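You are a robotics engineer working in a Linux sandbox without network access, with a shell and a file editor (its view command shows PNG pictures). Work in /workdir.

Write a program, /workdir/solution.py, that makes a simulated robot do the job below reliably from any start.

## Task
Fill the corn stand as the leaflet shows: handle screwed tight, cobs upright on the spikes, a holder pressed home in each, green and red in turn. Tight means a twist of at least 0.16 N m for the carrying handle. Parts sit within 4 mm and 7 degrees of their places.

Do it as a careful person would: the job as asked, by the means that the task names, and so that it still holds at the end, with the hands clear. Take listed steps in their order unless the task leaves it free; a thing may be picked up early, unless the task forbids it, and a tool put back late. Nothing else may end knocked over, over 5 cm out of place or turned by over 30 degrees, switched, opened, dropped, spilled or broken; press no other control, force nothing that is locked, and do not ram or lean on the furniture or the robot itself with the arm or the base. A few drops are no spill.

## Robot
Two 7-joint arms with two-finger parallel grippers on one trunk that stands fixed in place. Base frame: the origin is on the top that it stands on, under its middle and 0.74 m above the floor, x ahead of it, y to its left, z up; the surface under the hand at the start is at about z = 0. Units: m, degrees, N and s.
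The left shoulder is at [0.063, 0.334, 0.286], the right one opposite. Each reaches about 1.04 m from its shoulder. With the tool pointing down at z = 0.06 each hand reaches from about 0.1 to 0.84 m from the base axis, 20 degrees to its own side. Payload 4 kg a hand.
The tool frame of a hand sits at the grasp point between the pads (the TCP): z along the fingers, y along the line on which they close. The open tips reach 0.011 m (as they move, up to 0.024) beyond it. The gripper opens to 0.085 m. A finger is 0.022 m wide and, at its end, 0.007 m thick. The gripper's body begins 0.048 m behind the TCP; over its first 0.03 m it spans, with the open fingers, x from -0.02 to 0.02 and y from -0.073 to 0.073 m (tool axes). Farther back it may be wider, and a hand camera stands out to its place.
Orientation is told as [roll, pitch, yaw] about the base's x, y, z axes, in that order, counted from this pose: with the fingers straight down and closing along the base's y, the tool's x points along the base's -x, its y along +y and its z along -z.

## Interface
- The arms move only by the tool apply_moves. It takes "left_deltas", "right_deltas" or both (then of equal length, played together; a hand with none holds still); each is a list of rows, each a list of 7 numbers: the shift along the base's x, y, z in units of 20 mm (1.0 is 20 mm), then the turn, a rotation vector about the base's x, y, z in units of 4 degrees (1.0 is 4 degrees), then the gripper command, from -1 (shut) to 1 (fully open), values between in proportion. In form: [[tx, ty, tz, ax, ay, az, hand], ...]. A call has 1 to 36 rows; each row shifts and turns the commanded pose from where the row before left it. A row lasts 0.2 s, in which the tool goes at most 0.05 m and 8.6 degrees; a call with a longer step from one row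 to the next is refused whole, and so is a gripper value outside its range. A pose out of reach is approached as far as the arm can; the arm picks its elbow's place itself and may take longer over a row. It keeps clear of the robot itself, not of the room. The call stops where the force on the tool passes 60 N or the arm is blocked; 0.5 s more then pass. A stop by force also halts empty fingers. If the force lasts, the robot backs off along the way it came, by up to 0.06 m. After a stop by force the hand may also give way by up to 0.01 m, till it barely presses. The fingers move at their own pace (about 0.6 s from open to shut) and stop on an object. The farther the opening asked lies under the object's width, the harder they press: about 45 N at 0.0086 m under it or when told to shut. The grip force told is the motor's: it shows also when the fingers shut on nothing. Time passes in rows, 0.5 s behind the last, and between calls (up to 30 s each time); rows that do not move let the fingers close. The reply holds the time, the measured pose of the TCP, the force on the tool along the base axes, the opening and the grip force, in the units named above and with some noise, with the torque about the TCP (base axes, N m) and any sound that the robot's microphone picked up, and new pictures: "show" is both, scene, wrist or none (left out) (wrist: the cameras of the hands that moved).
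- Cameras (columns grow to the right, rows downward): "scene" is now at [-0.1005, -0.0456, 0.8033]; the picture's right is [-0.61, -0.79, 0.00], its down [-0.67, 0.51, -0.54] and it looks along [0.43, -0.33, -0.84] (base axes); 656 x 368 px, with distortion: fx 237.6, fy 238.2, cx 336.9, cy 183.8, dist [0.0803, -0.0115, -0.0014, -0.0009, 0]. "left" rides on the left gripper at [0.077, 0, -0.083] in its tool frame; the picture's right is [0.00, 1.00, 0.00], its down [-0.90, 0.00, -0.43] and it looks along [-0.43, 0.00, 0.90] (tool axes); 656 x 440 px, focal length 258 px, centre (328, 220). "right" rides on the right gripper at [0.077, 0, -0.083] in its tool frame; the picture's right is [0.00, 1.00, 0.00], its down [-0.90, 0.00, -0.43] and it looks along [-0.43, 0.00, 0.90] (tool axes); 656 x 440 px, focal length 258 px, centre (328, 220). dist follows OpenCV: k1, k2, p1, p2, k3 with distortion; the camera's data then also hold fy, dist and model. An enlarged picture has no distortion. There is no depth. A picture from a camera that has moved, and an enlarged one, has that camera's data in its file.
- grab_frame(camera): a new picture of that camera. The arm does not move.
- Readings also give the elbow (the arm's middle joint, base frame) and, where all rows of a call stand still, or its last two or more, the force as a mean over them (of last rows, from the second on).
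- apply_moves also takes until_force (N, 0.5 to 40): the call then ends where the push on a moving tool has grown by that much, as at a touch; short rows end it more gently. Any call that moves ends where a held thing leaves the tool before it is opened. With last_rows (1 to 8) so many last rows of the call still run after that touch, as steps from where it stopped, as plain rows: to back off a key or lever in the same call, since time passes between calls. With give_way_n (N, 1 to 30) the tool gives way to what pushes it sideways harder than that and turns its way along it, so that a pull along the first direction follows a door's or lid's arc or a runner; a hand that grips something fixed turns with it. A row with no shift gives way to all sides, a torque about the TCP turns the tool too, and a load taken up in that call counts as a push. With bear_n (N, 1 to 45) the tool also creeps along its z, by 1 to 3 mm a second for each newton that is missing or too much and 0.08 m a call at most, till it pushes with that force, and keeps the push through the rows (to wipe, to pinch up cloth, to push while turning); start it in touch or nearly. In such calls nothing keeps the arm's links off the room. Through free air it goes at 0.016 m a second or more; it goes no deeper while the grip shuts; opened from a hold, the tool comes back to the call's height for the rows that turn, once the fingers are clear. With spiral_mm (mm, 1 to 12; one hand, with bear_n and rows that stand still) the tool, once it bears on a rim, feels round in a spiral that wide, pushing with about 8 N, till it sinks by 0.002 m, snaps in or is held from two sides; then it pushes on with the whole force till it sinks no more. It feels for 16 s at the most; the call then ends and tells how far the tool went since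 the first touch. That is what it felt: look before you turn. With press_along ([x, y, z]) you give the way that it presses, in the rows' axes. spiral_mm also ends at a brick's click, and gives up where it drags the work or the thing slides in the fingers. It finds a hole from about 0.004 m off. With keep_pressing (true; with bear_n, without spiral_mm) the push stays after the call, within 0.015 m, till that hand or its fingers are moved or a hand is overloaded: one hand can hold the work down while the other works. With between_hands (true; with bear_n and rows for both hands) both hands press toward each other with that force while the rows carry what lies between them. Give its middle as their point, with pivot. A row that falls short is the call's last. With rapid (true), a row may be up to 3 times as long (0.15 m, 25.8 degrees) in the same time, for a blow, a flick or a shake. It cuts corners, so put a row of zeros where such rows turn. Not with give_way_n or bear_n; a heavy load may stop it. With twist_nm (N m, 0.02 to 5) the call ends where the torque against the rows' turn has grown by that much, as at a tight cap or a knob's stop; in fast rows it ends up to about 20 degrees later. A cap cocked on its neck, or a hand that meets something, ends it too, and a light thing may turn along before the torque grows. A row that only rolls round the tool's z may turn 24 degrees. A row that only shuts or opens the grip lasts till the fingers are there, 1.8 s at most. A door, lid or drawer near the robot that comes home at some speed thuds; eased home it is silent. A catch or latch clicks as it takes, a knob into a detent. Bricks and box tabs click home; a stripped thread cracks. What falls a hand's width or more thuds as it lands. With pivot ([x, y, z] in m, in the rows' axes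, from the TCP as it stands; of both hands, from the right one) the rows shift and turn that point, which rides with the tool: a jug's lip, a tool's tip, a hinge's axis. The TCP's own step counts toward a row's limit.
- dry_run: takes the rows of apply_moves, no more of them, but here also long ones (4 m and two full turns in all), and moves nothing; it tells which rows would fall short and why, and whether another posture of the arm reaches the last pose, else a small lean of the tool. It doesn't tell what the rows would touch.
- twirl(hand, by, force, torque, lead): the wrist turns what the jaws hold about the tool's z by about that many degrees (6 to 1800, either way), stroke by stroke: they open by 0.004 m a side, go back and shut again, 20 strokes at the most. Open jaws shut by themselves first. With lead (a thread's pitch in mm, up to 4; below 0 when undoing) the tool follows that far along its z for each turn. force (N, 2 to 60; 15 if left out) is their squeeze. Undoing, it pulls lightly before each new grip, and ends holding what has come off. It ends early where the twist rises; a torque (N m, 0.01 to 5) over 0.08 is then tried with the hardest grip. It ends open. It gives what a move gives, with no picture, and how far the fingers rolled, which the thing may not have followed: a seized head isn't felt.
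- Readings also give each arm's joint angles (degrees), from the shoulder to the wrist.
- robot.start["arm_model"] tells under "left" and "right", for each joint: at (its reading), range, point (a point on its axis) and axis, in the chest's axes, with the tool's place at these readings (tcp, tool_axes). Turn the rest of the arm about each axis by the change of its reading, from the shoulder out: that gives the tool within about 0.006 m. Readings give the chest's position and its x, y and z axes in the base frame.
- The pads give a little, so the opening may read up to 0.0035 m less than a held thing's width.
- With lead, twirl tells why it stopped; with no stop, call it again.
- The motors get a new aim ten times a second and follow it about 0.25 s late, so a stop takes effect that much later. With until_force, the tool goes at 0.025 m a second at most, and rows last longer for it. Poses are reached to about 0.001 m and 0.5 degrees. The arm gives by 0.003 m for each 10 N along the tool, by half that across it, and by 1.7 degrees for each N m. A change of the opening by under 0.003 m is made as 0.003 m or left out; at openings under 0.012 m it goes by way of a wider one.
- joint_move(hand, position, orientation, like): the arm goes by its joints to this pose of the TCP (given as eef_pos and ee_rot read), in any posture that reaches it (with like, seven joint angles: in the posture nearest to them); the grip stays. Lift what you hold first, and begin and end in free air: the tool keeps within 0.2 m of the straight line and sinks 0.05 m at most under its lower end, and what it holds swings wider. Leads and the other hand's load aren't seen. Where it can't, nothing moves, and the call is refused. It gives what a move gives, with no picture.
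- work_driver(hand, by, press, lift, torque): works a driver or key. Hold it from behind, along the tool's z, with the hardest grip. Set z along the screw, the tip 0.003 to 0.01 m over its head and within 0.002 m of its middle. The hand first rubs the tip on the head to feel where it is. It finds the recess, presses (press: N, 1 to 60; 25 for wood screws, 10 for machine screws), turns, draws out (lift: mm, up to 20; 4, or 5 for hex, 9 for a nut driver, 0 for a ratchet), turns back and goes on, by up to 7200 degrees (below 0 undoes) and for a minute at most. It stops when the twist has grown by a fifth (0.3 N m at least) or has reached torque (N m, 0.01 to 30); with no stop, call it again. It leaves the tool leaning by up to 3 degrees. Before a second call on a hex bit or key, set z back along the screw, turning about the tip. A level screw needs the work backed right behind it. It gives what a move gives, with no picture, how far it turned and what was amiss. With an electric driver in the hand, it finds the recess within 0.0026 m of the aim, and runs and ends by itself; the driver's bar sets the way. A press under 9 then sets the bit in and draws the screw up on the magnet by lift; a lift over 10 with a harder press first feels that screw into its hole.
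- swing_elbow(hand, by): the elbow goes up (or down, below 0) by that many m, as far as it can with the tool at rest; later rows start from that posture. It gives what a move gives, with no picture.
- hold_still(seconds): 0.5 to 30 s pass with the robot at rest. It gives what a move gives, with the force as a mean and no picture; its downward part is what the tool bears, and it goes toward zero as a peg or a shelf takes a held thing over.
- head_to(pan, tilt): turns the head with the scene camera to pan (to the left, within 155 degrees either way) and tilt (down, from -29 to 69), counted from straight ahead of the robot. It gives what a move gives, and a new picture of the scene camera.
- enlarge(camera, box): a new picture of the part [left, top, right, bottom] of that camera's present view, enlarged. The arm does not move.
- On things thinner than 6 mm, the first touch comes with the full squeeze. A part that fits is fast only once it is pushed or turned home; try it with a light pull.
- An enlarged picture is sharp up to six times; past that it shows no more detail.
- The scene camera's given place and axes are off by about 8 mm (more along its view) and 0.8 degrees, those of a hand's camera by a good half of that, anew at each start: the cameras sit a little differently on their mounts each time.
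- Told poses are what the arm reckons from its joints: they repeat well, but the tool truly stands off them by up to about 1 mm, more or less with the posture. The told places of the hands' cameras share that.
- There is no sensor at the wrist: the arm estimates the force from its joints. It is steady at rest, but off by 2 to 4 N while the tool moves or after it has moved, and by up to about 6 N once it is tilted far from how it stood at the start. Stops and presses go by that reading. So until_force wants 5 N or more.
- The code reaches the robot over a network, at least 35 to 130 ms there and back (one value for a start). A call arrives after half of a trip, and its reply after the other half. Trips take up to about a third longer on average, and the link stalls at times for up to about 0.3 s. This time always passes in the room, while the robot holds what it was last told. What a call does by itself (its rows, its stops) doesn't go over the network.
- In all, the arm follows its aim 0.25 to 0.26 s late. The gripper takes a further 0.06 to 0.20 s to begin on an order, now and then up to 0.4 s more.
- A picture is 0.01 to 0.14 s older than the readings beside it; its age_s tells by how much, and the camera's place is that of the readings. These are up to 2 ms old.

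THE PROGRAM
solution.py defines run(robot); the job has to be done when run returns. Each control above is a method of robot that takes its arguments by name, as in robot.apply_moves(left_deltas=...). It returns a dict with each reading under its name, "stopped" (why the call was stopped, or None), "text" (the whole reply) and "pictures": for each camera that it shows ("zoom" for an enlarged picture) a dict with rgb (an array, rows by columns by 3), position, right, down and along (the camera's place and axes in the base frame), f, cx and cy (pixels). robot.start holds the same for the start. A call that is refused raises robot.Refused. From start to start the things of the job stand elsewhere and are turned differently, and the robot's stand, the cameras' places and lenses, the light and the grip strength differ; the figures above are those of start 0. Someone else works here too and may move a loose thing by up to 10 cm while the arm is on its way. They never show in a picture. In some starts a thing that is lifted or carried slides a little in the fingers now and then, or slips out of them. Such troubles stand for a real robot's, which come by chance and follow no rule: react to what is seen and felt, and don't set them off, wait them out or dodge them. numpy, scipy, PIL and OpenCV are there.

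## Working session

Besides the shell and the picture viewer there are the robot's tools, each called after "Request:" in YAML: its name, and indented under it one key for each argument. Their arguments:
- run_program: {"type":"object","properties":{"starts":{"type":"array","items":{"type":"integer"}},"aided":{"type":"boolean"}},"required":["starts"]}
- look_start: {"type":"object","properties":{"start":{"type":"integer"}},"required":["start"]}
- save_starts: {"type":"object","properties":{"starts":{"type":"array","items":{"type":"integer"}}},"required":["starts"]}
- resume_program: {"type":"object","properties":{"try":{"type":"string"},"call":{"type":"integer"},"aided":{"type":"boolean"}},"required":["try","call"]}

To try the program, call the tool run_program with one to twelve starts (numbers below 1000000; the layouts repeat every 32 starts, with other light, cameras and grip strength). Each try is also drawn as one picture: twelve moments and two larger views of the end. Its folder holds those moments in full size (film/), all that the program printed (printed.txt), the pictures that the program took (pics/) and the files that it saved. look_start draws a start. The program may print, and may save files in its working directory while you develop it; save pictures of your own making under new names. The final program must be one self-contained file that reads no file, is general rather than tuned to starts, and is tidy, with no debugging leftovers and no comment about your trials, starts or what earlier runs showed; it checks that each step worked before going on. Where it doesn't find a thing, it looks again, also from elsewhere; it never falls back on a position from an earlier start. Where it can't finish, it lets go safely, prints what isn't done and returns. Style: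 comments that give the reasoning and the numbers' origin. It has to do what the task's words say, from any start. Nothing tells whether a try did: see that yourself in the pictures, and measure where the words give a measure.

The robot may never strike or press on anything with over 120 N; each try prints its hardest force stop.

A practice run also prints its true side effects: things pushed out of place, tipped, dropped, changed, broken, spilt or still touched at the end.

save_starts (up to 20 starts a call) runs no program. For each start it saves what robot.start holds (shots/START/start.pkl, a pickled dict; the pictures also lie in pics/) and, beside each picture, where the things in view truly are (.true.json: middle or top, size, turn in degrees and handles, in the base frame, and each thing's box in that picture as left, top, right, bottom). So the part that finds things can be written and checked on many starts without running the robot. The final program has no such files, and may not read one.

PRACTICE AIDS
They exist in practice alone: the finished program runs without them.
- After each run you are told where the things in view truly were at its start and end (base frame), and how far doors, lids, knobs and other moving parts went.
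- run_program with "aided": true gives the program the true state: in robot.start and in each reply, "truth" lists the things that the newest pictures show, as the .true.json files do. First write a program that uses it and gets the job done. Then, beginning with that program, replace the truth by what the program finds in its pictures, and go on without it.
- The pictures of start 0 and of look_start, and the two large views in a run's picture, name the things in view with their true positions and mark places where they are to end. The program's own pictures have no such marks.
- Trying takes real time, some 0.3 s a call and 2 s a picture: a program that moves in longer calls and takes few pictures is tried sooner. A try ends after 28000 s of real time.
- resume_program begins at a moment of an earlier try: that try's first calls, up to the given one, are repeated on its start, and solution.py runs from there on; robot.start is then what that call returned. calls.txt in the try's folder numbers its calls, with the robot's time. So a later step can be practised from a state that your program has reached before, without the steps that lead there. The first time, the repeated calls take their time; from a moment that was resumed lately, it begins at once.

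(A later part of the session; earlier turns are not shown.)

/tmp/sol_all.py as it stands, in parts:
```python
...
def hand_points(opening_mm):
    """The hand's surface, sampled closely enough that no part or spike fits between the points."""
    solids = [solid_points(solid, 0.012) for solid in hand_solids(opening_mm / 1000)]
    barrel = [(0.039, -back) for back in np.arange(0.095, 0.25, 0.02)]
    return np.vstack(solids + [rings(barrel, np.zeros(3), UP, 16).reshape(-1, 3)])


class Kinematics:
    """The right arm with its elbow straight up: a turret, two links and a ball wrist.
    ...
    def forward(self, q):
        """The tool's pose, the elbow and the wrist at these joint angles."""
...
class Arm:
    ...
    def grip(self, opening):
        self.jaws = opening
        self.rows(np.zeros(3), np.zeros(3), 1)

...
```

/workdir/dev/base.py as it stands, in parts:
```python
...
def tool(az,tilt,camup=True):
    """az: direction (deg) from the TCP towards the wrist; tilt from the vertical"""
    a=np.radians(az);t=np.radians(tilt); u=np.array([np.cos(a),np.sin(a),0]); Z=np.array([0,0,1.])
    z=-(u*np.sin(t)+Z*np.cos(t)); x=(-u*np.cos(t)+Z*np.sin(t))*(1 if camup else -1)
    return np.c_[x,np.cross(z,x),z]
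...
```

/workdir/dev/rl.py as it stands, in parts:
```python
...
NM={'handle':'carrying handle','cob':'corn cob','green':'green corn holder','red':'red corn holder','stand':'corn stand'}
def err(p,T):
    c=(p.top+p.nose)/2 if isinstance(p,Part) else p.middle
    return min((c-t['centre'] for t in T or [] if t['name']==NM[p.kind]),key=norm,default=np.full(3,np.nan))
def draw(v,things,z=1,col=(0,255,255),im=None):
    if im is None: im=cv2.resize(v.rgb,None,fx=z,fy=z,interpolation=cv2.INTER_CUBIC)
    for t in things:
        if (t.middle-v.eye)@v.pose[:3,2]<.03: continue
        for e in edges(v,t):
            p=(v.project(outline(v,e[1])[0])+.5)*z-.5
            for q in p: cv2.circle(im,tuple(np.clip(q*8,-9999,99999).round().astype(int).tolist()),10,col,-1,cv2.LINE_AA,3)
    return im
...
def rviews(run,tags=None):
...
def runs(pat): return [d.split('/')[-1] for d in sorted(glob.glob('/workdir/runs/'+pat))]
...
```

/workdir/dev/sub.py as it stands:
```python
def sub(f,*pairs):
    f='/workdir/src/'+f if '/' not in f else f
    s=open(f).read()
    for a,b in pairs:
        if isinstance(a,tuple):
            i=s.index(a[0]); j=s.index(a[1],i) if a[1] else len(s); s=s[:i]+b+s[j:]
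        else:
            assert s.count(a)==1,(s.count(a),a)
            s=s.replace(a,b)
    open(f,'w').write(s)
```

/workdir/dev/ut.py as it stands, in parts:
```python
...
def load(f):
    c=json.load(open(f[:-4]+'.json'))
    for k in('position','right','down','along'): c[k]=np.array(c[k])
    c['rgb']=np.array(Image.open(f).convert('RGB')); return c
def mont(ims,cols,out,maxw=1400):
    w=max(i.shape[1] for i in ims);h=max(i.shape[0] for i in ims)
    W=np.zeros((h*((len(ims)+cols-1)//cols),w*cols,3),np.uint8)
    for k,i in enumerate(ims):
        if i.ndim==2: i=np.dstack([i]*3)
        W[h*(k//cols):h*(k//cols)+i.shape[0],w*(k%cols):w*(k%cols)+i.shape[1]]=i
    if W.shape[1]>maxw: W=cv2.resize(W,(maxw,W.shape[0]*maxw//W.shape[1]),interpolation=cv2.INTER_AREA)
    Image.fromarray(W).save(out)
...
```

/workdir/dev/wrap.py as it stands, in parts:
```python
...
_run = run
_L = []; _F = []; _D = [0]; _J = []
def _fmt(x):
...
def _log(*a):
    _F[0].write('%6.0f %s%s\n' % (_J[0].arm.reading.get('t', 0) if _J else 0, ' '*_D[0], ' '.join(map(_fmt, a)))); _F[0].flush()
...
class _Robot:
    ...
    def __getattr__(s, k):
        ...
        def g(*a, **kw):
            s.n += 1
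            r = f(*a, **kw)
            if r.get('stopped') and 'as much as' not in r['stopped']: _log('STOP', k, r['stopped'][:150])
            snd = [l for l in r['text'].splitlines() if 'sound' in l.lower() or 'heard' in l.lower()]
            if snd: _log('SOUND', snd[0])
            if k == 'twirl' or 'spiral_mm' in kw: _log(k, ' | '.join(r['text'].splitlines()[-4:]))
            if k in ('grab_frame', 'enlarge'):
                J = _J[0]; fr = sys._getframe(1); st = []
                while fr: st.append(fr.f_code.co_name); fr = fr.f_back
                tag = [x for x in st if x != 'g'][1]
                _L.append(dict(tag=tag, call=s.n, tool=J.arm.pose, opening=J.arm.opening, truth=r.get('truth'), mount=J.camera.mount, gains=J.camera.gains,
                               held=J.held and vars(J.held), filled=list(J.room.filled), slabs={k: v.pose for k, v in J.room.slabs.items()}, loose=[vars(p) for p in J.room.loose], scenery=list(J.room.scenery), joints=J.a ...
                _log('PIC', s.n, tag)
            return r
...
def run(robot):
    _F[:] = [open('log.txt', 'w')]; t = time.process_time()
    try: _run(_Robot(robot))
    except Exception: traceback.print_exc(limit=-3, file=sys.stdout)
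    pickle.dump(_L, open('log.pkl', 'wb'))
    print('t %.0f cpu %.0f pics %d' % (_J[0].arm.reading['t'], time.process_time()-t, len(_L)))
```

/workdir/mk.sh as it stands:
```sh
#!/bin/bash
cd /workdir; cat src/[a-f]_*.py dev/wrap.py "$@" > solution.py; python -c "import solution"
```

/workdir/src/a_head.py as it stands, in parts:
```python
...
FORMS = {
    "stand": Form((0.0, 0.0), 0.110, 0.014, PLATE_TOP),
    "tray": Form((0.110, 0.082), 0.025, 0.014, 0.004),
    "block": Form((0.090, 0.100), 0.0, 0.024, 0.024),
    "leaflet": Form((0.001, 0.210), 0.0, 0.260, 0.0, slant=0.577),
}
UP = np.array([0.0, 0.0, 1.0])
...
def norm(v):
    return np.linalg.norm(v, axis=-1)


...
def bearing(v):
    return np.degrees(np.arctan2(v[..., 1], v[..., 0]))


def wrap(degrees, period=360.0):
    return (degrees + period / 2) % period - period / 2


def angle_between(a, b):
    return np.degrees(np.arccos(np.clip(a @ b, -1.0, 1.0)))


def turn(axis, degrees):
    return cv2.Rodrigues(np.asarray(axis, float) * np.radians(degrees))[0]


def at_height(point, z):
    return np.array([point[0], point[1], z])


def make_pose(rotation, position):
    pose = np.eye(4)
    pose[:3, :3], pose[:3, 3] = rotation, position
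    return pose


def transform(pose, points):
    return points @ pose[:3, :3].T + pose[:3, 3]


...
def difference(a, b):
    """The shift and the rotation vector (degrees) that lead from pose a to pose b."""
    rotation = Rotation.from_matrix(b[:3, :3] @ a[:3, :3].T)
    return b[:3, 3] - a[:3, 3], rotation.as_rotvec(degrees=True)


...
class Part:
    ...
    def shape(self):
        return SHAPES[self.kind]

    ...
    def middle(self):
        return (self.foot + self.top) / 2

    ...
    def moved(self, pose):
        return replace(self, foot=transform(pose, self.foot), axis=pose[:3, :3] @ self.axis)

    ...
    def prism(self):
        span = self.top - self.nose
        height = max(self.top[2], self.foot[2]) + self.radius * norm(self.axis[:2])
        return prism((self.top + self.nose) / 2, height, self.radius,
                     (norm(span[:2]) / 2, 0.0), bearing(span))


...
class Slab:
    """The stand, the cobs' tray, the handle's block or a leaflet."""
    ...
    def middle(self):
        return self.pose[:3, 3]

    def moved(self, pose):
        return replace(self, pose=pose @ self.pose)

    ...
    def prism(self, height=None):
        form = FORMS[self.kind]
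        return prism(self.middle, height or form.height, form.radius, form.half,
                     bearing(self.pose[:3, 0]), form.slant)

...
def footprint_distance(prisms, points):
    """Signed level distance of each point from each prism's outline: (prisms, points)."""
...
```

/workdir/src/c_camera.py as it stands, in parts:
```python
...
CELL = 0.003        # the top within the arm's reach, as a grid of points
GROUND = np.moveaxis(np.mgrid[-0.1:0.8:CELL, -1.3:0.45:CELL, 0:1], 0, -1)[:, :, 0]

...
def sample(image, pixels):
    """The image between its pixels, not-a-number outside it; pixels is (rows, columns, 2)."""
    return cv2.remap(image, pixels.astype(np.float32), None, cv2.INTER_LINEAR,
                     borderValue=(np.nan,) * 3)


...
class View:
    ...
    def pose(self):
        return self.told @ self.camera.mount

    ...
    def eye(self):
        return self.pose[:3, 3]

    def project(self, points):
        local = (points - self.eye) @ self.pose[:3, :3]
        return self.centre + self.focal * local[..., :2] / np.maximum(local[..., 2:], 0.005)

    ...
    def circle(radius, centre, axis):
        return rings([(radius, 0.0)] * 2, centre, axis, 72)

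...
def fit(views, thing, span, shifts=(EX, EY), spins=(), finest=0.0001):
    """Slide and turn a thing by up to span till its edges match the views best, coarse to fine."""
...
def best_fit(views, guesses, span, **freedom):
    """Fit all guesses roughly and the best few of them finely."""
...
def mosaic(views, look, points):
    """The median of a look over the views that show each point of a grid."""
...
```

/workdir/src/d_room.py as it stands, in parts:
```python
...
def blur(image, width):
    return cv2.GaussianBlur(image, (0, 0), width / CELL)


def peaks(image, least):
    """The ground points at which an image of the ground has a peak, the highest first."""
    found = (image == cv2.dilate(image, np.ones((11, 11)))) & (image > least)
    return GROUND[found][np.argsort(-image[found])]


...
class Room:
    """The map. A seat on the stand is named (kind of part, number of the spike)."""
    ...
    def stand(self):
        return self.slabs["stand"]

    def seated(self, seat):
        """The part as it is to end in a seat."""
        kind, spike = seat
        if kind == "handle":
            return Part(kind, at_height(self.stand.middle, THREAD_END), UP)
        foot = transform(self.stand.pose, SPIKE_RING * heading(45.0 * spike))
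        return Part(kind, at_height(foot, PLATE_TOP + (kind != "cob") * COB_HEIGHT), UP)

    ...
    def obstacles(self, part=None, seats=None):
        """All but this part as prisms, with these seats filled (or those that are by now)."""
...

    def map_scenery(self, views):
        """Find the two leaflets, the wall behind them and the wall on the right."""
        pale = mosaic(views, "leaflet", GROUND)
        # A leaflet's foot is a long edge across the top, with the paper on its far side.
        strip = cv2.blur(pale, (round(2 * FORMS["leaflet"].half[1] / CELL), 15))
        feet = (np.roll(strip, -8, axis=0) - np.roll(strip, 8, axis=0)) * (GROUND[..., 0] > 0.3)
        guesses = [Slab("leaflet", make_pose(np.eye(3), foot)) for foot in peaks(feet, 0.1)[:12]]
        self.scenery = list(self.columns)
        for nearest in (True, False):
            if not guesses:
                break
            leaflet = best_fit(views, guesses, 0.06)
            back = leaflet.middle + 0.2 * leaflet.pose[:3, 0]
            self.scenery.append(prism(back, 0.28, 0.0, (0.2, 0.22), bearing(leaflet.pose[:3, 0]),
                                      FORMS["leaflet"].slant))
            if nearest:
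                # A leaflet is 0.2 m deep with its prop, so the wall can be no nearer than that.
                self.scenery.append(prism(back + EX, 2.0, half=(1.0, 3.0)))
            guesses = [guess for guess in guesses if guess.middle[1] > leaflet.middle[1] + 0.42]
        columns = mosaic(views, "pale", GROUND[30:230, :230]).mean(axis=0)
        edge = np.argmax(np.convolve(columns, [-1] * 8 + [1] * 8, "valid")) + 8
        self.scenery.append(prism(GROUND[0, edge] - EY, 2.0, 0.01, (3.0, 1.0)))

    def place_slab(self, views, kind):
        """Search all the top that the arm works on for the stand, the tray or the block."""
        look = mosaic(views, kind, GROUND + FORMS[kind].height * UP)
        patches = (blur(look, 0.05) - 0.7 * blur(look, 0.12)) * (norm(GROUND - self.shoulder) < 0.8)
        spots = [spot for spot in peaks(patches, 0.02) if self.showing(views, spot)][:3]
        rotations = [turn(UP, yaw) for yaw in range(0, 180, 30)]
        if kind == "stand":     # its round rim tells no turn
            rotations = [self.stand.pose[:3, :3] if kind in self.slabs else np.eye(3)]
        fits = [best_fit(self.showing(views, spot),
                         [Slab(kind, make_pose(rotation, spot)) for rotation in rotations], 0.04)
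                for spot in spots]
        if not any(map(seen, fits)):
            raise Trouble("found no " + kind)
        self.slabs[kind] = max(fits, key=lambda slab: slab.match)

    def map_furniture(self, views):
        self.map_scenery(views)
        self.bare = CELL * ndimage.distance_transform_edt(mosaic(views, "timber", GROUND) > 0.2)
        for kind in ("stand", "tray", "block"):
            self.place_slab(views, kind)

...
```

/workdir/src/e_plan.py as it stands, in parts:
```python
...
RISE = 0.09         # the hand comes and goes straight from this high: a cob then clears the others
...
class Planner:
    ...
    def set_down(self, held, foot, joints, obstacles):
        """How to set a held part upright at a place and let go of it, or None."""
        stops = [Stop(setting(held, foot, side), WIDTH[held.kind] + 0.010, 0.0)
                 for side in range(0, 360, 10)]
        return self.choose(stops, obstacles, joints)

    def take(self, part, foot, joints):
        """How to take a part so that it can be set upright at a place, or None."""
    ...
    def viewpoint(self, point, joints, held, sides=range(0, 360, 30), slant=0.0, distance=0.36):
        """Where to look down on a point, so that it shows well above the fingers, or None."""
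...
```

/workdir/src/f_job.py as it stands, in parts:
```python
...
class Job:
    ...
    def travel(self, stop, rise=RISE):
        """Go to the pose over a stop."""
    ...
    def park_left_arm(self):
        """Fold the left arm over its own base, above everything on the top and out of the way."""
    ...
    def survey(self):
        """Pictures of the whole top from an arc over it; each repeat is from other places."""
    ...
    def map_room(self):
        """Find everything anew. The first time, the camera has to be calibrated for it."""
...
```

```bash
cd /workdir; cat > dev/lg.sh <<'E'
#!/bin/bash
# lg.sh run from to [pattern to drop]
grep -v "PIC\|^ *[0-9]* \{7,\}[a-z]*(" /workdir/runs/$1/log.txt | awk -v a=$2 -v b=$3 '$1>=a && $1<=b' | grep -v "${4:-XXXX}" | sed 's/  */ /g; s/\[ /[/g; s/ \]/]/g; s/ \[0. 0. 1.\]//g; s/ -> None//' | cut -c1-${5:-170}
E
chmod +x dev/lg.sh; grep -n '!travel' runs/015_start34/log.txt | head -3; tail -5 runs/015_start34/calls.txt | cut -c1-300; t=$(grep '!travel' runs/015_start34/log.txt | head -1 | awk '{print $1}'); dev/lg.sh 015_start34 $((t-25)) $((t+12))
```

```text
144:   338   !travel Trouble('the arm fell short')
191:   398   !travel Refused('it found no way there; nothing moved')
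445:   759   !travel Refused('it found no way there; nothing moved')
452 1018.2 s joint_move
453 1021.3 s joint_move
454 1022.1 s apply_moves
455 1022.9 s apply_moves
456 1023.8 s apply_moves
 318 lower [257.9 -434.2 67.1] -> True at [258.4 -435.4 76.2] F [-1. -2. -2.] op 41.2
 323 press 20.0 [-1.9 0.5 -3.9] at [258. -434.7 74.9] F [-0. -1. -1.] op 41.2
 323 insert -> Stop([257.9 -434.2 67.1] z[-0.17 0.48 -0.86] cam-70 op52 c0.1)
 326 rise at [258. -434.5 164.7] F [-1. -0. -2.] op 52.1
 330 travel Stop([248.1 -369.3 264.9] z[0.17 -0. -0.98] cam-0 op85 c0.4) 0.0
 330 fit inspect_stand stand([308.9 -369.7] 0.0 m0.59) d [-0.6 -0.4 0.]
 330 inspect_stand -> view stand([308.9 -369.7] 0.0 m0.59)
 330 fit shows_seated cob([254.7 -425.4 8.] m0.82) d [0.9 -0.5 0.]
 330 shows_seated view ('cob', 5) -> True
 330 fill
 330 >fill ('cob', 4)
 330 >pick cob([365.7 -37.7 4.] m0.80) plan
 338 !travel Trouble('the arm fell short')
 338 !pick Trouble('the arm fell short')
 338 !fill Trouble('the arm fell short')
 338 >back_off
 340 back_off
 340 >map_room
 348 travel Stop([253.4 18.5 404.9] z[0.08 0.15 -0.98] cam61 op85 c0.7) 0.0
 350 travel Stop([424.7 -111.1 392.2] z[0.36 0.22 -0.91] cam31 op85 c0.8) 0.0
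```

```bash
cd /workdir/dev && cat > t_held.py <<'E'
from rl import *
ims=[]
for r in runs(sys.argv[1]):
  last=None
  for v in rviews(r,['measure_held']):
    p=v.part
    if p.kind=='handle' or (p.kind=='cob')!=(sys.argv[2]=='cob'): continue
    key=(len(v.room.filled))
    if key==last: continue
    last=key
    x,y,z=v.tool[:3,:3].T; f=fit([v],p,.009,shifts=(x,z),spins=(y,))
    t=min([t for t in v.truth if t['name']==NM[p.kind]],key=lambda t:norm(p.middle-t['centre']))
    print(r[4:],'pre',(err(p,v.truth)@v.tool[:3,:3]*1000).round(1),'post',(err(f,v.truth)@v.tool[:3,:3]*1000).round(1),'tilt %.0f/%d m%.2f'%(angle_between(f.axis,UP),t['tilt'],f.match))
    if norm(err(f,v.truth))>.004: ims.append(draw(v,[f]))
mont(ims[:6],3,'/tmp/a.png',1500)
E
python t_held.py '015_start3[479]' cob
```

```text
start34 pre [0.4 0.2 0.2] post [-1.8  0.2  1.7] tilt 10/0 m0.46
start34 pre [-0.2  0.2 -0.5] post [-0.   0.2 -1.7] tilt 1/0 m0.81
start34 pre [-1.   0.4  0.2] post [ 0.8  0.4 -1.1] tilt 0/0 m0.56
start34 pre [-0.1 -0.2  0.1] post [-1.3 -0.2  1.8] tilt 3/0 m0.65
start34 pre [-0.3  0.5  0.5] post [0.1 0.5 0.5] tilt 0/0 m0.64
start34 pre [ 0.2  0.3 -0. ] post [-0.6  0.3  0.9] tilt 2/0 m0.61
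start34 pre [ 0.1 -0.4  0.2] post [-0.7 -0.4  0.9] tilt 2/0 m0.64
start34 pre [ 0.4  0.3 -0.9] post [ 4.5  0.3 -4.1] tilt 7/0 m0.38
start37 pre [-1.1 -0.2  0.8] post [-0.8 -0.2  0.8] tilt 2/0 m0.73
start37 pre [ 0.2 -0.2  0.2] post [ 0.4 -0.2  0.2] tilt 0/0 m0.69
start37 pre [-0.1  0.4 -0.8] post [ 0.3  0.4 -0.4] tilt 1/0 m0.73
start37 pre [ 0.   0.5 -0.2] post [ 2.6  0.5 -2.8] tilt 7/0 m0.43
start37 pre [-0.4 -0.4  0.9] post [ 4.9 -0.4 -3.1] tilt 6/0 m0.52
start37 pre [-0.6  0.1  0.3] post [ 3.3  0.1 -3.6] tilt 7/0 m0.29
start37 pre [-0.4 -0.   0.9] post [-0.3 -0.   0.7] tilt 4/0 m0.52
start37 pre [-0.6 -0.6 -0.1] post [ 0.  -0.6 -0.1] tilt 0/0 m0.57
start39 pre [ 0.9 -0.   0.3] post [-0.6 -0.   2.2] tilt 2/0 m0.77
start39 pre [ 0.1 -0.2  0.1] post [ 0.1 -0.2  0.1] tilt 1/0 m0.75
start39 pre [ 0.1  0.4 -0. ] post [-0.3  0.4  0.4] tilt 2/0 m0.73
start39 pre [ 0.  -0.2  0.2] post [ 0.  -0.2  0.4] tilt 1/0 m0.61
start39 pre [ 0.7 -0.4  0.6] post [-0.1 -0.4  1. ] tilt 2/0 m0.75
start39 pre [-0.1 -0.5 -0.1] post [-2.7 -0.5  0.5] tilt 6/0 m0.53
start39 pre [ 0.7  0.7 -0.4] post [ 2.   0.7 -2.1] tilt 0/0 m0.62
start39 pre [ 0.4 -0.2 -0.4] post [ 3.2 -0.2 -3. ] tilt 4/0 m0.45
```

View /tmp/a.png

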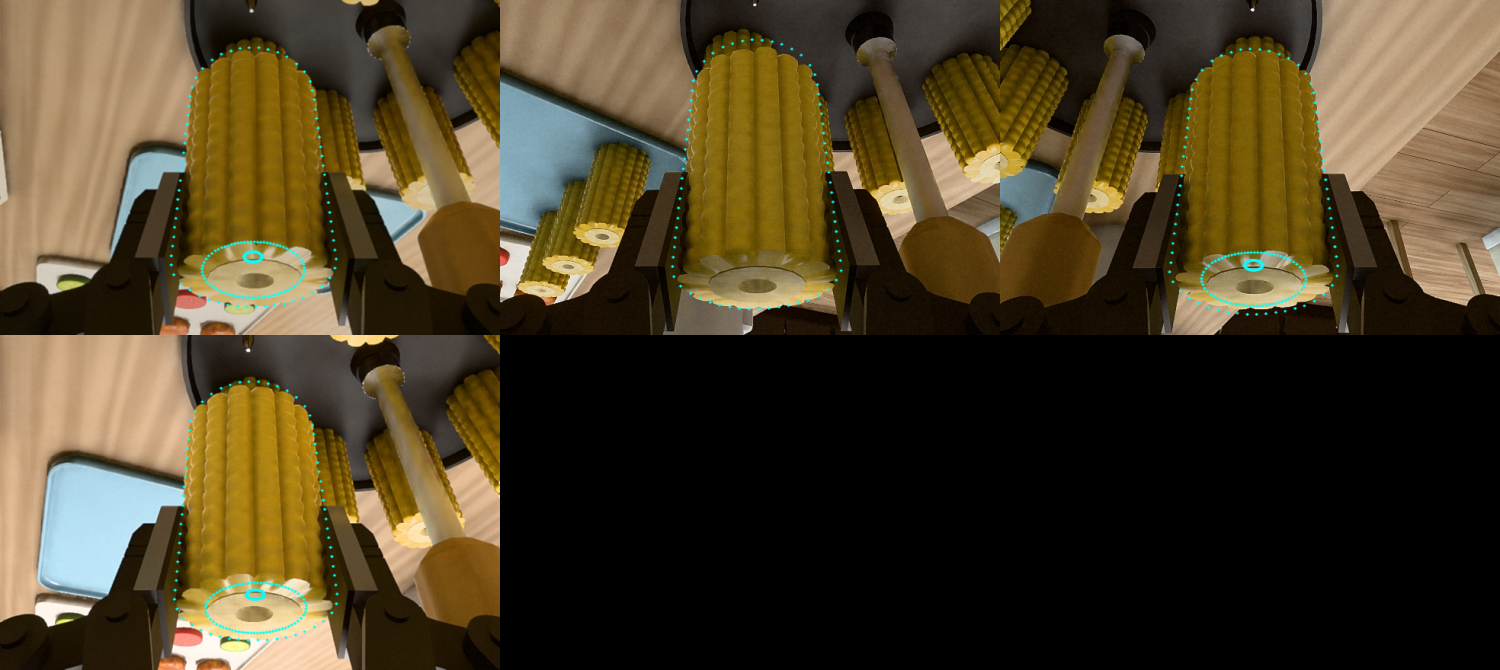

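```bash
cd /workdir/dev && python - <<'E'
from rl import *
n=0
for r in runs('01[45]*'):
  last=None
  for v in rviews(r,['locate_seat']):
    p=v.part; key=len(v.room.filled)
    if key==last: continue
    last=key; n+=1
    c=[t for t in v.truth if t['name']==NM[p.kind]]
    if not c: continue
    t=min(c,key=lambda t:norm(p.middle-t['centre']))
    if norm(err(p,v.truth))>.0017 or t['tilt']>1: print(r,p.kind,(err(p,v.truth)@v.tool[:3,:3]*1000).round(1),t['tilt'])
print(n)
E
for r in 014_start34 015_start62; do t=$(grep 'slipped' ../runs/$r/log.txt | head -1 | awk '{print $1}'); ./lg.sh $r $((t-6)) $((t)) '!fill\|!pick\|back_off'; done; t=$(grep 'passed its' ../runs/015_start62/log.txt | head -1 | awk '{print $1}'); ./lg.sh 015_start62 $((t-25)) $t;  for r in 015_start32 015_start37; do t=$(grep 'met someth' ../runs/$r/log.txt | head -1 | awk '{print $1}'); ./lg.sh $r $((t-9)) $((t)) '!fill\|!pick\|back_off'; done
```

```text
014_start34 cob [ 2.4  0.5 -0. ] 0
014_start34 cob [ 2.5 -0.3  0.4] 0
014_start34 cob [ 2.5 -0.1  0.1] 0
014_start34 cob [ 1.9 -0.1 -0.2] 0
015_start37 red [  44.8  -96.5 -316.6] 97
015_start40 cob [-2.7  0.2 -5.8] 1
015_start62 cob [-2.8  0.6 -4.7] 2
53
 457 lower [369.2 -37.7 64.1] -> False at [368.7 -37.7 64.3] F [-2. -0. -1.] op 59.6
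 524 lower [366.6 -192.4 61.7] -> False at [366.9 -192.1 62.2] F [0. 1. -1.] op 58.4
 526 STOP apply_moves stopped in row 6 (right hand): the held thing left the tool; the commanded pose is now the measured one
 527 !rise Trouble('the cob part slipped out of the fingers')
 759 travel Stop([534.7 -157.2 392.2] z[0.4 0.14 -0.91] cam20 op85 c3.4) 0.0
 761 travel Stop([531.2 -413.1 404.9] z[0.17 -0.03 -0.98] cam-10 op85 c3.4) 0.0
 763 travel Stop([447. -654.8 392.2] z[0.32 -0.27 -0.91] cam-40 op85 c3.4) 0.0
 765 travel Stop([262.2 -763.7 404.9] z[0.07 -0.16 -0.98] cam-65 op85 c3.4) 0.0
 768 travel Stop([59.9 -835.3 392.2] z[-0. -0.42 -0.91] cam-90 op85 c3.4) 0.0
 768 map_room
 768 >fill ('cob', 4)
 768 >pick cob([280.5 -123.7 4.] m0.87) plan
 782 STOP joint_move stopped (right hand): the force on the tool passed its limit at 68 N (the readings are from after the stop); the commanded pose is now the measured o
 687 travel Stop([193.5 -121.6 64.4] z[0. 0. -1.] cam45 op58 c1.8)
 687 look_again cob([193.5 -121.6 4.] m0.75) -> cob([194.5 -121.6 4.] m0.83)
 688 travel Stop([194.5 -121.6 64.4] z[0. 0. -1.] cam45 op58 c1.6)
 692 lower [194.5 -121.6 64.4] -> True at [194.8 -122.3 91.2] F [-0. -3. 1.] op 58.1
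 692 travel Stop([200.2 -292.8 63.] z[-0.41 -0.41 -0.82] cam45 op58 c4.0)
 692 look_again cob([197.2 -295.8 4.] m0.82) -> cob([197.5 -297.3 4.] m0.76)
 693 travel Stop([200.5 -294.3 63.] z[-0.41 -0.41 -0.82] cam45 op58 c3.4)
 699 lower [200.5 -294.3 63.] -> True at [200.3 -294.2 67.8] F [4. -2. 2.] op 58.3
```

```bash
cd /workdir/dev && python - <<'E'
from sub import sub
sub('/workdir/dev/wrap.py',('''            r = f(*a, **kw)
''','''            if k == 'joint_move':
                A = _J[0].arm; q0 = A.joints; t0 = A.reading['t']; like = np.array(kw['like'])
                try: r = f(*a, **kw)
                except Exception:
                    s.n -= 1; _M.append((q0, like, None, 0, 0)); _log('JM refused', q0.round(0), like.round(0)); raise
                q1 = np.array(r['right_joint angles']); e = norm(np.array(r['right_eef_pos'])-kw['position']); _M.append((q0, like, q1, r['t']-t0, e))
                if np.abs(q1-like).max() > 12 or e > .003: _log('JM odd', q0.round(0), like.round(0), q1.round(0), 'dt %.1f e %.1f' % (r['t']-t0, e*1000))
            else: r = f(*a, **kw)
'''),('_L = []; ','_L = []; _M = []; '),('''    pickle.dump(_L, open('log.pkl', 'wb'))''','''    pickle.dump(_L, open('log.pkl', 'wb')); pickle.dump(_M, open('jm.pkl', 'wb'))'''))
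E
cat > x_jm.py <<'E'
def _run(robot):
    J=Job(robot); J.park_left_arm(); J.map_room(); P=J.planner; R=J.room; A=J.arm
    def go(st,rise=RISE):
        try:
            if st: robot.hold_still(seconds=.5); A.grip(st.opening); J.travel(st,rise)
        except (Trouble,robot.Refused) as e: pass
    for i,p in enumerate(R.loose[3:]):
        foot=R.seated((p.kind,i%8)).foot
        g=P.take(p,foot,A.joints)
        if not g: continue
        go(g); go(P.set_down(p.moved(np.linalg.inv(g.pose)),foot,A.joints,R.obstacles())); go(P.viewpoint(R.stand.middle,A.joints,None),0.)
E
cd ..; ./mk.sh dev/x_jm.py
```

```text
(no output)
```

Request:
run_program:
  starts: [62,39]

```text
start 62: the program ran to its end; ended at 317 s after 147 calls; force stops 0; side effects: none; picture: runs/016_start62/film.png
truly, at the start (base frame, m): corn stand middle [0.31, -0.37, 0.02], turned -90.0 degrees; corn cob middle [0.278, -0.055, 0.038], turned -87.0 degrees; corn cob middle [0.282, -0.123, 0.038], turned -47.0 degrees; corn cob middle [0.286, -0.191, 0.038], turned -7.0 degrees; corn cob middle [0.36, -0.05, 0.038], turned 33.0 degrees; corn cob middle [0.367, -0.186, 0.038], turned 73.0 degrees; corn cob middle [0.442, -0.046, 0.038], turned 113.0 degrees; corn cob middle [0.445, -0.114, 0.038], turned 153.0 degrees; corn cob middle [0.449, -0.182, 0.038], turned -167.0 degrees; carrying handle middle [0.37, -0.61, 0.101], turned 90.0 degrees; green corn holder middle [0.042, -0.489, 0.01], turned 172.0 degrees; green corn holder middle [0.152, -0.478, 0.01], turned 127.0 degrees; green corn holder middle [0.458, -0.587, 0.01], turned 66.0 degrees; green corn holder middle [0.463, -0.733, 0.01], turned -116.0 degrees; red corn holder middle [0.134, -0.402,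 0.01], turned -106.0 degrees; red corn holder middle [0.256, -0.633, 0.033], turned 54.0 degrees
truly, at the end (base frame, m): corn stand middle [0.31, -0.37, 0.02], turned -90.0 degrees; corn cob middle [0.278, -0.055, 0.038], turned -87.0 degrees; corn cob middle [0.281, -0.123, 0.038], turned -47.0 degrees; corn cob middle [0.285, -0.191, 0.038], turned -7.0 degrees; corn cob middle [0.359, -0.05, 0.038], turned 33.0 degrees; corn cob middle [0.367, -0.186, 0.038], turned 73.0 degrees; corn cob middle [0.441, -0.046, 0.038], turned 113.0 degrees; corn cob middle [0.432, -0.104, 0.038], turned 156.0 degrees; corn cob middle [0.417, -0.146, 0.038], turned -148.0 degrees; carrying handle middle [0.37, -0.61, 0.101], turned 90.0 degrees; green corn holder middle [0.042, -0.489, 0.01], turned 172.0 degrees; green corn holder middle [0.152, -0.478, 0.01], turned 127.0 degrees; green corn holder middle [0.458, -0.587, 0.01], turned 66.0 degrees; green corn holder middle [0.463, -0.733, 0.01], turned -116.0 degrees; red corn holder middle [0.134, -0.402, 0.01], turned -106.0 degrees; red corn holder middle [0.391, -0.505, 0.01], turned -120.0 degrees
t 317 cpu 26 pics 11

start 39: the program ran to its end; ended at 386 s after 173 calls; force stops 0; side effects: none; picture: runs/016_start39/film.png
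truly, at the start (base frame, m): corn stand middle [0.31, -0.57, 0.02], turned -90.0 degrees; corn cob middle [0.274, -0.243, 0.038], turned -92.0 degrees; corn cob middle [0.271, -0.311, 0.038], turned -52.0 degrees; corn cob middle [0.268, -0.379, 0.038], turned -12.0 degrees; corn cob middle [0.356, -0.247, 0.038], turned 28.0 degrees; corn cob middle [0.35, -0.383, 0.038], turned 68.0 degrees; corn cob middle [0.438, -0.25, 0.038], turned 108.0 degrees; corn cob middle [0.435, -0.318, 0.038], turned 148.0 degrees; corn cob middle [0.432, -0.386, 0.038], turned -172.0 degrees; carrying handle middle [0.37, -0.81, 0.101], turned 90.0 degrees; green corn holder middle [0.139, -0.727, 0.01], turned -176.0 degrees; green corn holder middle [0.476, -0.609, 0.01], turned -121.0 degrees; green corn holder middle [0.167, -0.809, 0.01], turned 38.0 degrees; green corn holder middle [0.308, -0.954, 0.01], turned -55.0 degrees; red corn holder middle [0.465, -0.519, 0.01], turned -145.0 degrees; red corn holder middle [0.472, -0.691, 0.01], turned 73.0 degrees
truly, at the end (base frame, m): corn stand middle [0.31, -0.57, 0.02], turned -90.0 degrees; corn cob middle [0.274, -0.243, 0.038], turned -92.0 degrees; corn cob middle [0.271, -0.311, 0.038], turned -52.0 degrees; corn cob middle [0.268, -0.379, 0.038], turned -12.0 degrees; corn cob middle [0.356, -0.247, 0.038], turned 28.0 degrees; corn cob middle [0.35, -0.383, 0.038], turned 68.0 degrees; corn cob middle [0.438, -0.25, 0.038], turned 108.0 degrees; corn cob middle [0.435, -0.318, 0.038], turned 148.0 degrees; corn cob middle [0.432, -0.386, 0.038], turned -172.0 degrees; carrying handle middle [0.37, -0.81, 0.101], turned 90.0 degrees; green corn holder middle [0.139, -0.727, 0.01], turned -176.0 degrees; green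 corn holder middle [0.476, -0.609, 0.01], turned -121.0 degrees; green corn holder middle [0.167, -0.809, 0.01], turned 38.0 degrees; red corn holder middle [0.465, -0.519, 0.01], turned -145.0 degrees; red corn holder middle [0.472, -0.691, 0.01], turned 73.0 degrees; red corn holder middle [0.156, -0.621, 0.01], turned -77.0 degrees
t 386 cpu 19 pics 11
```

```bash
cd /workdir/dev && cat > t_jm.py <<'E'
from rl import *
K=Kinematics(pickle.load(open('/workdir/shots/0/start.pkl','rb')))
for r in runs(sys.argv[1]):
    M=pickle.load(open(f'/workdir/runs/{r}/jm.pkl','rb')); print(r,len(M))
    for i,(a,b,c,dt,e) in enumerate(M):
        tr=np.array([K.forward(q)[0] for q in np.linspace(a,b,21)]); p=tr[:,:3,3]; d=np.abs(b-a).max()
        L=norm(np.diff(p,axis=0)).sum(); rot=sum(norm(difference(x,y)[1]) for x,y in zip(tr,tr[1:]))
        odd=c is None or np.abs(c-b).max()>12 or e>.003
        if odd or len(sys.argv)>2 and i<int(sys.argv[2]): print(i,'REF' if c is None else 'odd' if odd else '   ',a.round().astype(int),b.round().astype(int),c.round().astype(int) if odd and c is not None else '','dq %d L %.2f rot %d dt %.1f e %.1f'%(d,L,rot,dt,e*1000),'z %.2f %.2f min %.2f'%(p[0,2],p[-1,2],p[:,2].min()))
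E
python t_jm.py '016*62' 32;  python t_jm.py '016*39'
```

```text
016_start62 61
0 odd [-54  25  28  81 -12  77 -98] [-90  -2   0  99   0  59   0] [-78  -3  12  99   1  59  -1] dq 97 L 0.18 rot 94 dt 5.7 e 0.3 z 0.29 0.39 min 0.29
1     [-78  -3  12  99   1  59  -1] [-65   4   0  85   0  81   0]  dq 21 L 0.18 rot 28 dt 2.2 e 0.2 z 0.39 0.40 min 0.39
2     [-64   4   1  85   0  81   0] [-40  -2   0  99   0  59   0]  dq 23 L 0.18 rot 29 dt 2.3 e 0.7 z 0.40 0.39 min 0.39
3     [-50  -2 -10  98   0  59   1] [-10   4   0  85   0  81   0]  dq 40 L 0.22 rot 33 dt 2.7 e 0.5 z 0.39 0.40 min 0.39
4     [-16   4  -7  85   1  81   0] [20 -2  0 99  0 59  0]  dq 36 L 0.22 rot 33 dt 2.7 e 1.0 z 0.41 0.39 min 0.39
5     [17 -2 -3 98  0 59  0] [50  4  0 85  0 81  0]  dq 33 L 0.22 rot 33 dt 2.2 e 0.4 z 0.39 0.40 min 0.39
6     [47  4 -3 85  1 81 -1] [  31   27    0  123   23   50 -153]  dq 152 L 0.41 rot 155 dt 12.0 e 0.1 z 0.40 0.10 min 0.10
7     [  33   27    3  124   22   49 -151] [  0   8   0 138   0  34 -74]  dq 77 L 0.07 rot 41 dt 4.9 e 0.7 z 0.10 0.13 min 0.10
8     [ -2   8  -1 138   0  34 -74] [  3 -22   0 132   5  61 -30]  dq 44 L 0.14 rot 51 dt 3.2 e 0.4 z 0.13 0.26 min 0.13
9     [  3 -22   0 132   5  61 -29] [-15   6   0 141   0  34  41]  dq 69 L 0.14 rot 51 dt 4.5 e 0.4 z 0.27 0.13 min 0.13
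10     [-16   6   0 141   0  34  41] [-49  27   0 123 -23  50 153]  dq 112 L 0.08 rot 67 dt 6.6 e 0.4 z 0.13 0.10 min 0.10
11     [-50  27  -2 124 -22  49 152] [ 43  24   0 107   0  49  62]  dq 93 L 0.45 rot 37 dt 5.4 e 0.4 z 0.10 0.15 min 0.10
12     [ 41  24  -2 107   1  49  62] [ -7  15   0 120   0  44  17]  dq 48 L 0.33 rot 94 dt 3.1 e 0.6 z 0.15 0.16 min 0.15
13     [ -7  15   0 120   0  45  17] [-16 -22   0 132  -3  60  17]  dq 36 L 0.18 rot 14 dt 2.4 e 0.3 z 0.16 0.26 min 0.16
14     [-15 -22   1 132  -3  60  17] [ 29  28   0 101   0  52  16]  dq 49 L 0.37 rot 45 dt 3.1 e 0.2 z 0.26 0.15 min 0.15
15     [ 28  28  -1 101   1  52  15] [  3  12   0 124   0  43  -3]  dq 25 L 0.22 rot 45 dt 2.0 e 0.3 z 0.15 0.16 min 0.15
16     [  3  12   0 124   0  43  -2] [-16 -22   0 132  -3  60  17]  dq 33 L 0.17 rot 9 dt 2.3 e 0.4 z 0.16 0.26 min 0.16
17     [-16 -22   0 132  -3  60  17] [ 25  17   0 119   0  44 -10]  dq 40 L 0.26 rot 18 dt 2.6 e 0.6 z 0.26 0.15 min 0.15
18     [ 24  17  -1 119   1  44 -11] [  9   6   0 132   0  41  -9]  dq 14 L 0.12 rot 14 dt 1.5 e 0.8 z 0.15 0.16 min 0.15
19     [ 13   6   5 133  -1  41  -8] [-16 -22   0 132  -3  60  17]  dq 29 L 0.15 rot 10 dt 2.1 e 0.7 z 0.16 0.26 min 0.16
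20     [-16 -22   0 132  -3  60  18] [50 31  0 99 -2 70 -4]  dq 65 L 0.37 rot 55 dt 3.7 e 0.7 z 0.26 0.15 min 0.15
21     [49 31 -1 99 -1 70 -5] [  7  15   0 126   1  59   2]  dq 42 L 0.27 rot 35 dt 2.7 e 0.3 z 0.15 0.16 min 0.15
22     [  7  15   1 126   1  59   3] [-16 -22   0 132  -3  60  17]  dq 36 L 0.12 rot 32 dt 2.4 e 0.2 z 0.16 0.26 min 0.16
23     [-16 -22   0 132  -3  61  17] [ 51  25   0 110   9  64  18]  dq 67 L 0.29 rot 80 dt 3.8 e 0.4 z 0.26 0.15 min 0.15
24     [ 50  25  -2 110  10  64  18] [ -8  12   0 130   3  58   6]  dq 57 L 0.27 rot 74 dt 3.4 e 0.3 z 0.15 0.16 min 0.15
25     [ -8  12   0 130   3  58   6] [-16 -22   0 132  -3  60  17]  dq 33 L 0.11 rot 30 dt 2.3 e 0.5 z 0.16 0.26 min 0.16
26     [-16 -22   0 132  -3  61  18] [ 12  16   0 126 -21  52 -41]  dq 58 L 0.22 rot 55 dt 3.7 e 0.7 z 0.26 0.15 min 0.15
27     [ 11  16  -1 126 -21  52 -41] [-27  17   0 123  -1  60  -2]  dq 39 L 0.24 rot 15 dt 2.8 e 0.6 z 0.15 0.16 min 0.15
28     [-26  17   2 123  -1  60  -2] [-16 -22   0 132  -3  60  17]  dq 38 L 0.12 rot 42 dt 2.5 e 0.4 z 0.16 0.26 min 0.16
29     [-16 -22   0 132  -3  60  18] [-32  21   0  84  -4  79   2]  dq 47 L 0.26 rot 34 dt 2.9 e 0.5 z 0.26 0.29 min 0.26
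30     [-33  21   0  84  -4  80   1] [-48  64   0  37  -5  98 -14]  dq 47 L 0.28 rot 34 dt 3.1 e 0.5 z 0.29 0.12 min 0.12
31 odd [-48  64   0  37  -5  98 -14] [-26  57   0  60 -37  52  -8] [-32  55  -3  66 -32  48  -2] dq 46 L 0.38 rot 38 dt 3.2 e 62.3 z 0.12 0.11 min 0.10
016_start39 81
```

```bash
cd /workdir/dev; grep -A2 -B2 "JM odd.*e 62" ../runs/016_start62/log.txt | cut -c1-160; for r in 34 39 32 37 62; do echo == $r; ./lg.sh 015_start$r 0 9999 'fit \|!fill\|!pick\|!insert\|!shift\|!put_down\|!back' 130 | grep -B2 '!travel' | grep -v '^--' | head -9; done
```

```text
   165 travel Stop([ 248.1 -368.7  264.9] z[ 0.17 -0.   -0.98] cam-0 op85 c0.3) 0.0 -> None
   174 travel Stop([ 469.  -749.3   28.7] z[-0.16  0.3  -0.94] cam-63 op32 c2.5) 0.09 -> None
   176  JM odd [-48.  64.   0.  37.  -5.  98. -14.] [-26.  57.   0.  60. -37.  52.  -8.] [-32.  55.  -3.  66. -32.  48.  -2.] dt 3.2 e 62.3
   179 !travel Trouble('the arm fell short')
   179 STOP apply_moves stopped in row 1 (right hand): the arm was blocked (hand on something outside); the commanded pose is now the measured one
== 34
 330 >fill ('cob', 4)
 330 >pick cob([365.7 -37.7 4.] m0.80) plan
 338 !travel Trouble('the arm fell short')
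 390 pick -> cob([366.9 -38.6 4.] m0.84) held cob([-40.5 -0. 41.6] [0.766 0. -0.643] m0.84)
 390 >insert ('cob', 4)
 398 !travel Refused('it found no way there; nothing moved')
 759 pick -> green([143.3 -454.3 10.8] [-0.071 -0.99 -0.122] m0.76) held green([-15.8 0. 30.4] [0.921 0. -0.391] m0.76)
 759 >insert ('green', 4)
 759 !travel Refused('it found no way there; nothing moved')
== 39
 1422 pick -> red([74.7 -918.4 10.8] [0.988 0.09 -0.122] m0.81) held red([-16.2 -0. 30.1] [0.921 0. -0.391] m0.81)
 1422 >insert ('red', 3)
 1422 !travel Refused('it found no way there; nothing moved')
 1479 pick -> red([75. -917.7 10.8] [0.99 0.071 -0.122] m0.81) held red([-16.5 -0. 30.9] [0.921 0. -0.391] m0.81)
 1479 >insert ('red', 3)
 1479 !travel Refused('it found no way there; nothing moved')
 1535 pick -> red([74.4 -920.4 10.8] [0.988 0.094 -0.122] m0.79) held red([-16.3 0. 31.] [0.921 0. -0.389] m0.79)
 1535 >insert ('red', 3)
 1542 !travel Refused('it found no way there; nothing moved')
== 32
 221 >shift green([163. -396.5 10.8] [0.949 0.29 -0.122] m0.73)
 221 >pick green([163. -396.5 10.8] [0.949 0.29 -0.122] m0.73) <lambda>
 223 !travel Trouble('no clear way for the arm')
 245 >shift green([162.9 -397. 10.8] [0.949 0.29 -0.122] m0.72)
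 245 >pick green([162.9 -397. 10.8] [0.949 0.29 -0.122] m0.72) <lambda>
 253 !travel Trouble('no clear way for the arm')
 269 >shift green([162.9 -396.6 10.8] [0.949 0.29 -0.122] m0.72)
 269 >pick green([162.9 -396.6 10.8] [0.949 0.29 -0.122] m0.72) <lambda>
 277 !travel Trouble('no clear way for the arm')
== 37
 1011 travel Stop([19.1 -570.9 95.] z[0.94 -0.34 -0.05] cam-20 op26 c2.2)
 1011 locate_seat ('red', 3)
 1018 !travel Refused('it found no way there; nothing moved')
 1018 !inspect_stand Refused('it found no way there; nothing moved')
 1018 >back_off
 1020 !travel Refused('it found no way there; nothing moved')
 1020 >back_off
 1021 !travel Refused('it found no way there; nothing moved')
 1021 >back_off
== 62
 364 pick -> cob([442.6 -46. 4.] m0.84) held cob([-41.3 0. 41.5] [0.767 -0. -0.641] m0.84)
 364 >insert ('cob', 4)
 372 !travel Refused('it found no way there; nothing moved')
 445 pick -> cob([442.9 -45.2 4.] m0.84) held cob([-40.7 -0. 42.1] [0.765 0. -0.644] m0.84)
 445 >insert ('cob', 4)
 454 !travel Refused('it found no way there; nothing moved')
 552 >fill ('cob', 4)
 552 >pick cob([360.2 -50.7 4.] m0.91) plan
 565 !travel Trouble('no clear way for the arm')
```

```bash
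cd /workdir/dev; python - <<'E'
from rl import *
K=Kinematics(pickle.load(open('/workdir/shots/0/start.pkl','rb')))
V=list(rviews('015_start62')); v=[v for v in V if v.tag=='look_again'][0]; R=v.room
print(np.array(R.scenery[3:]))
ims=[]
for w in V[:6]:
    im=w.rgb.copy()
    for p in R.scenery[3:]:
        if p[7]>0:
            u=np.array([p[2],p[3],0]); s=Slab('leaflet',make_pose(turn(UP,bearing(u)),at_height(p[:2],0)-.2*u)); draw(w,[s],im=im,col=(255,0,0))
    for q,c in(([-32,55,-3,66,-32,48,-2],(0,255,255)),([-26,57,0,60,-37,52,-8],(0,0,255))):
        for x in w.project(transform(K.forward(np.array(q,float))[0],hand_points(32)[::3])): cv2.circle(im,tuple(np.clip(x,-999,9999).astype(int).tolist()),1,c,-1)
    ims.append(im)
mont(ims[1:5],2,'/tmp/a.png',1300)
for q in([-32,55,-3,66,-32,48,-2],[-26,57,0,60,-37,52,-8]): P,e,w=K.forward(np.array(q,float)); print(P[:3,3],P[:3,2],e,w)
E
```

```text
[[ 0.982 -1.057  1.     0.     0.2    0.22   0.     0.577  0.28 ]
 [ 1.982 -1.057  1.     0.     1.     3.     0.     0.     2.   ]
 [-0.1   -1.94   1.     0.     3.     1.     0.01   0.     2.   ]]
[ 0.7228 -0.5664  0.0972] [ 0.433   0.2467 -0.867 ] [ 0.3525 -0.5128  0.5271] [ 0.5888 -0.6427  0.3655]
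[ 0.7666 -0.5114  0.1121] [ 0.4441  0.311  -0.8402] [ 0.3773 -0.4848  0.5149] [ 0.6291 -0.6076  0.3722]
```

View /tmp/a.png

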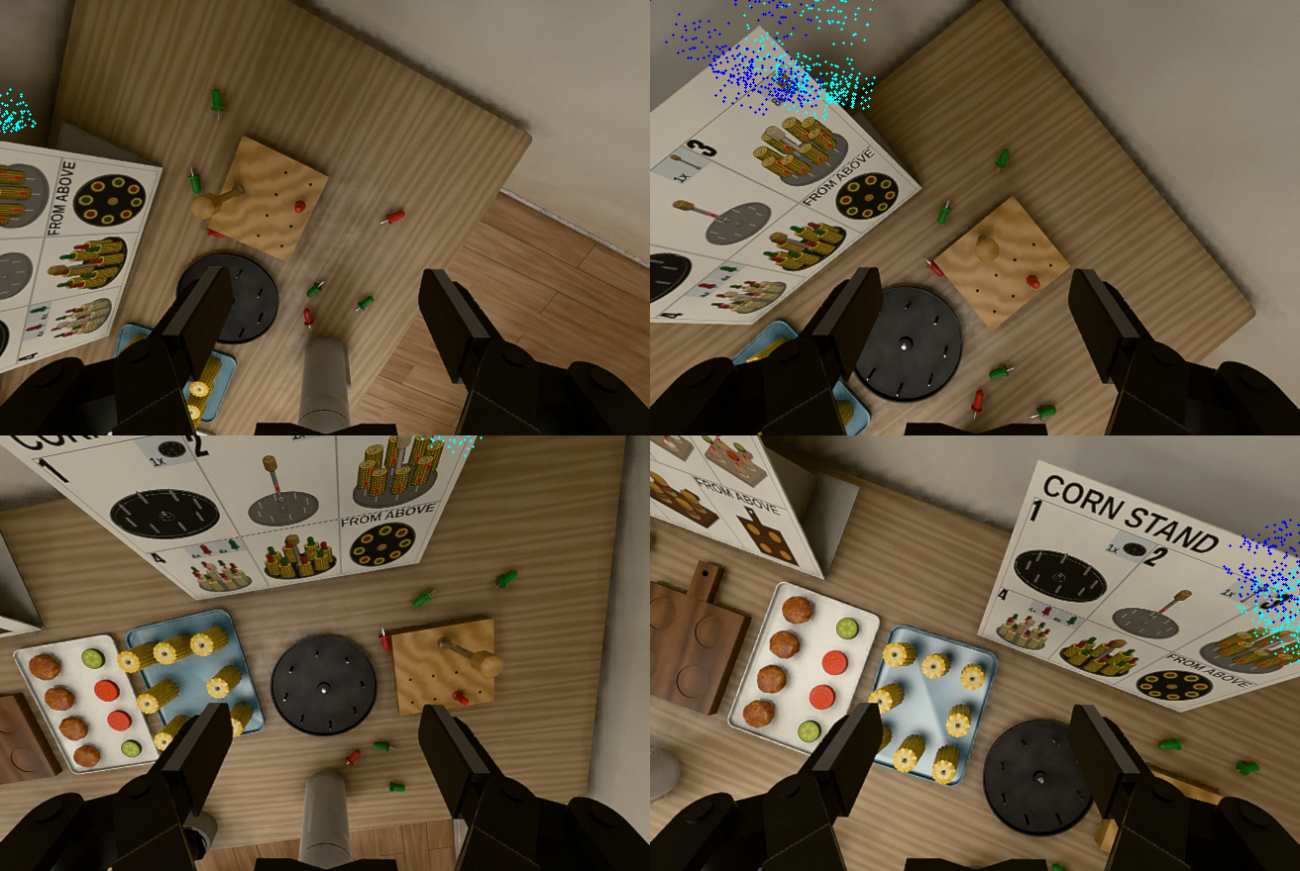

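```bash
cd /workdir/dev; python - <<'E'
from sub import sub
sub('d_room.py',(('    def map_scenery','    def place_slab'),'''    def map_scenery(self, views):
        """Find the walls ahead and on the right, where the wood ends, and the two leaflets."""
        timber = mosaic(views, "timber", GROUND)
        self.bare = CELL * ndimage.distance_transform_edt(timber > 0.2)
        wood = GROUND[(self.bare > 0.04) & (GROUND[..., 0] > 0.15)]
        ahead, right = wood[:, 0].max() + 0.03, wood[:, 1].min() - 0.03
        self.scenery = [*self.columns, prism((ahead + 1, 0.0), 2.0, half=(1.0, 3.0)),
                        prism((0.0, right - 1), 2.0, half=(3.0, 1.0))]
        # A leaflet's foot is a long edge across the top, with the paper on its far side.
        form = FORMS["leaflet"]
        strip = cv2.blur(mosaic(views, "leaflet", GROUND), (round(2 * form.half[1] / CELL), 15))
        feet = [foot for foot in peaks(np.roll(strip, -8, axis=0) - np.roll(strip, 8, axis=0), 0.1)
                if 0.3 < foot[0] < ahead - 0.1 and foot[1] > right + form.half[1]]
        for _ in range(2):
            if feet:
                guesses = [Slab("leaflet", make_pose(np.eye(3), foot)) for foot in feet[:10]]
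                leaflet = best_fit(views, guesses, 0.06)
                back = leaflet.pose[:3, 0]
                self.scenery.append(prism(leaflet.middle + 0.2 * back, form.height + 0.02, 0.01,
                                          (0.2, form.half[1]), bearing(back), form.slant))
                feet = [foot for foot in feet if abs(foot[1] - leaflet.middle[1]) > 2 * form.half[1]]

'''),('''        self.bare = CELL * ndimage.distance_transform_edt(mosaic(views, "timber", GROUND) > 0.2)
''',''))
sub('c_camera.py',('-0.1:0.8:CELL','-0.1:0.9:CELL'))
E
cat > t_scen.py <<'E'
from rl import *
from multiprocessing import Pool
def one(r):
    V=survey(int(r.split('start')[1]),r[:3]) if r[:3]<'014' else list(itertools.islice(rviews(r,['survey']),6))
    R=Room(np.array([.06,-.33,.286])); R.map_scenery(V)
    print(r,'walls %.2f %.2f'%(R.scenery[3][0]-1,R.scenery[4][1]+1),[((p[:2]-.2*p[2:4]).round(2).tolist(),round(p[3]*57)) for p in R.scenery[5:]])
    im=np.nan_to_num(np.nanmedian([sample(v.colour,v.project(GROUND)) for v in V],0)).clip(0,255).astype(np.uint8)
    d=footprint_distance(R.scenery,GROUND); im[(np.abs(d).min(0)<.003).reshape(im.shape[:2])]=(0,255,255); im[(R.bare>.038)&(R.bare<.042)]=(255,0,255)
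    return np.ascontiguousarray(im[::-1,::-1])
import warnings; warnings.simplefilter('ignore'); cv2.setNumThreads(1)
mont(Pool(2).map(one,[r for a in sys.argv[1:] for r in runs(a)]),4,'/tmp/a.png',1600)
E
python t_scen.py '012*' '013*' '015*3[47]'
```

```text
(no output)
```

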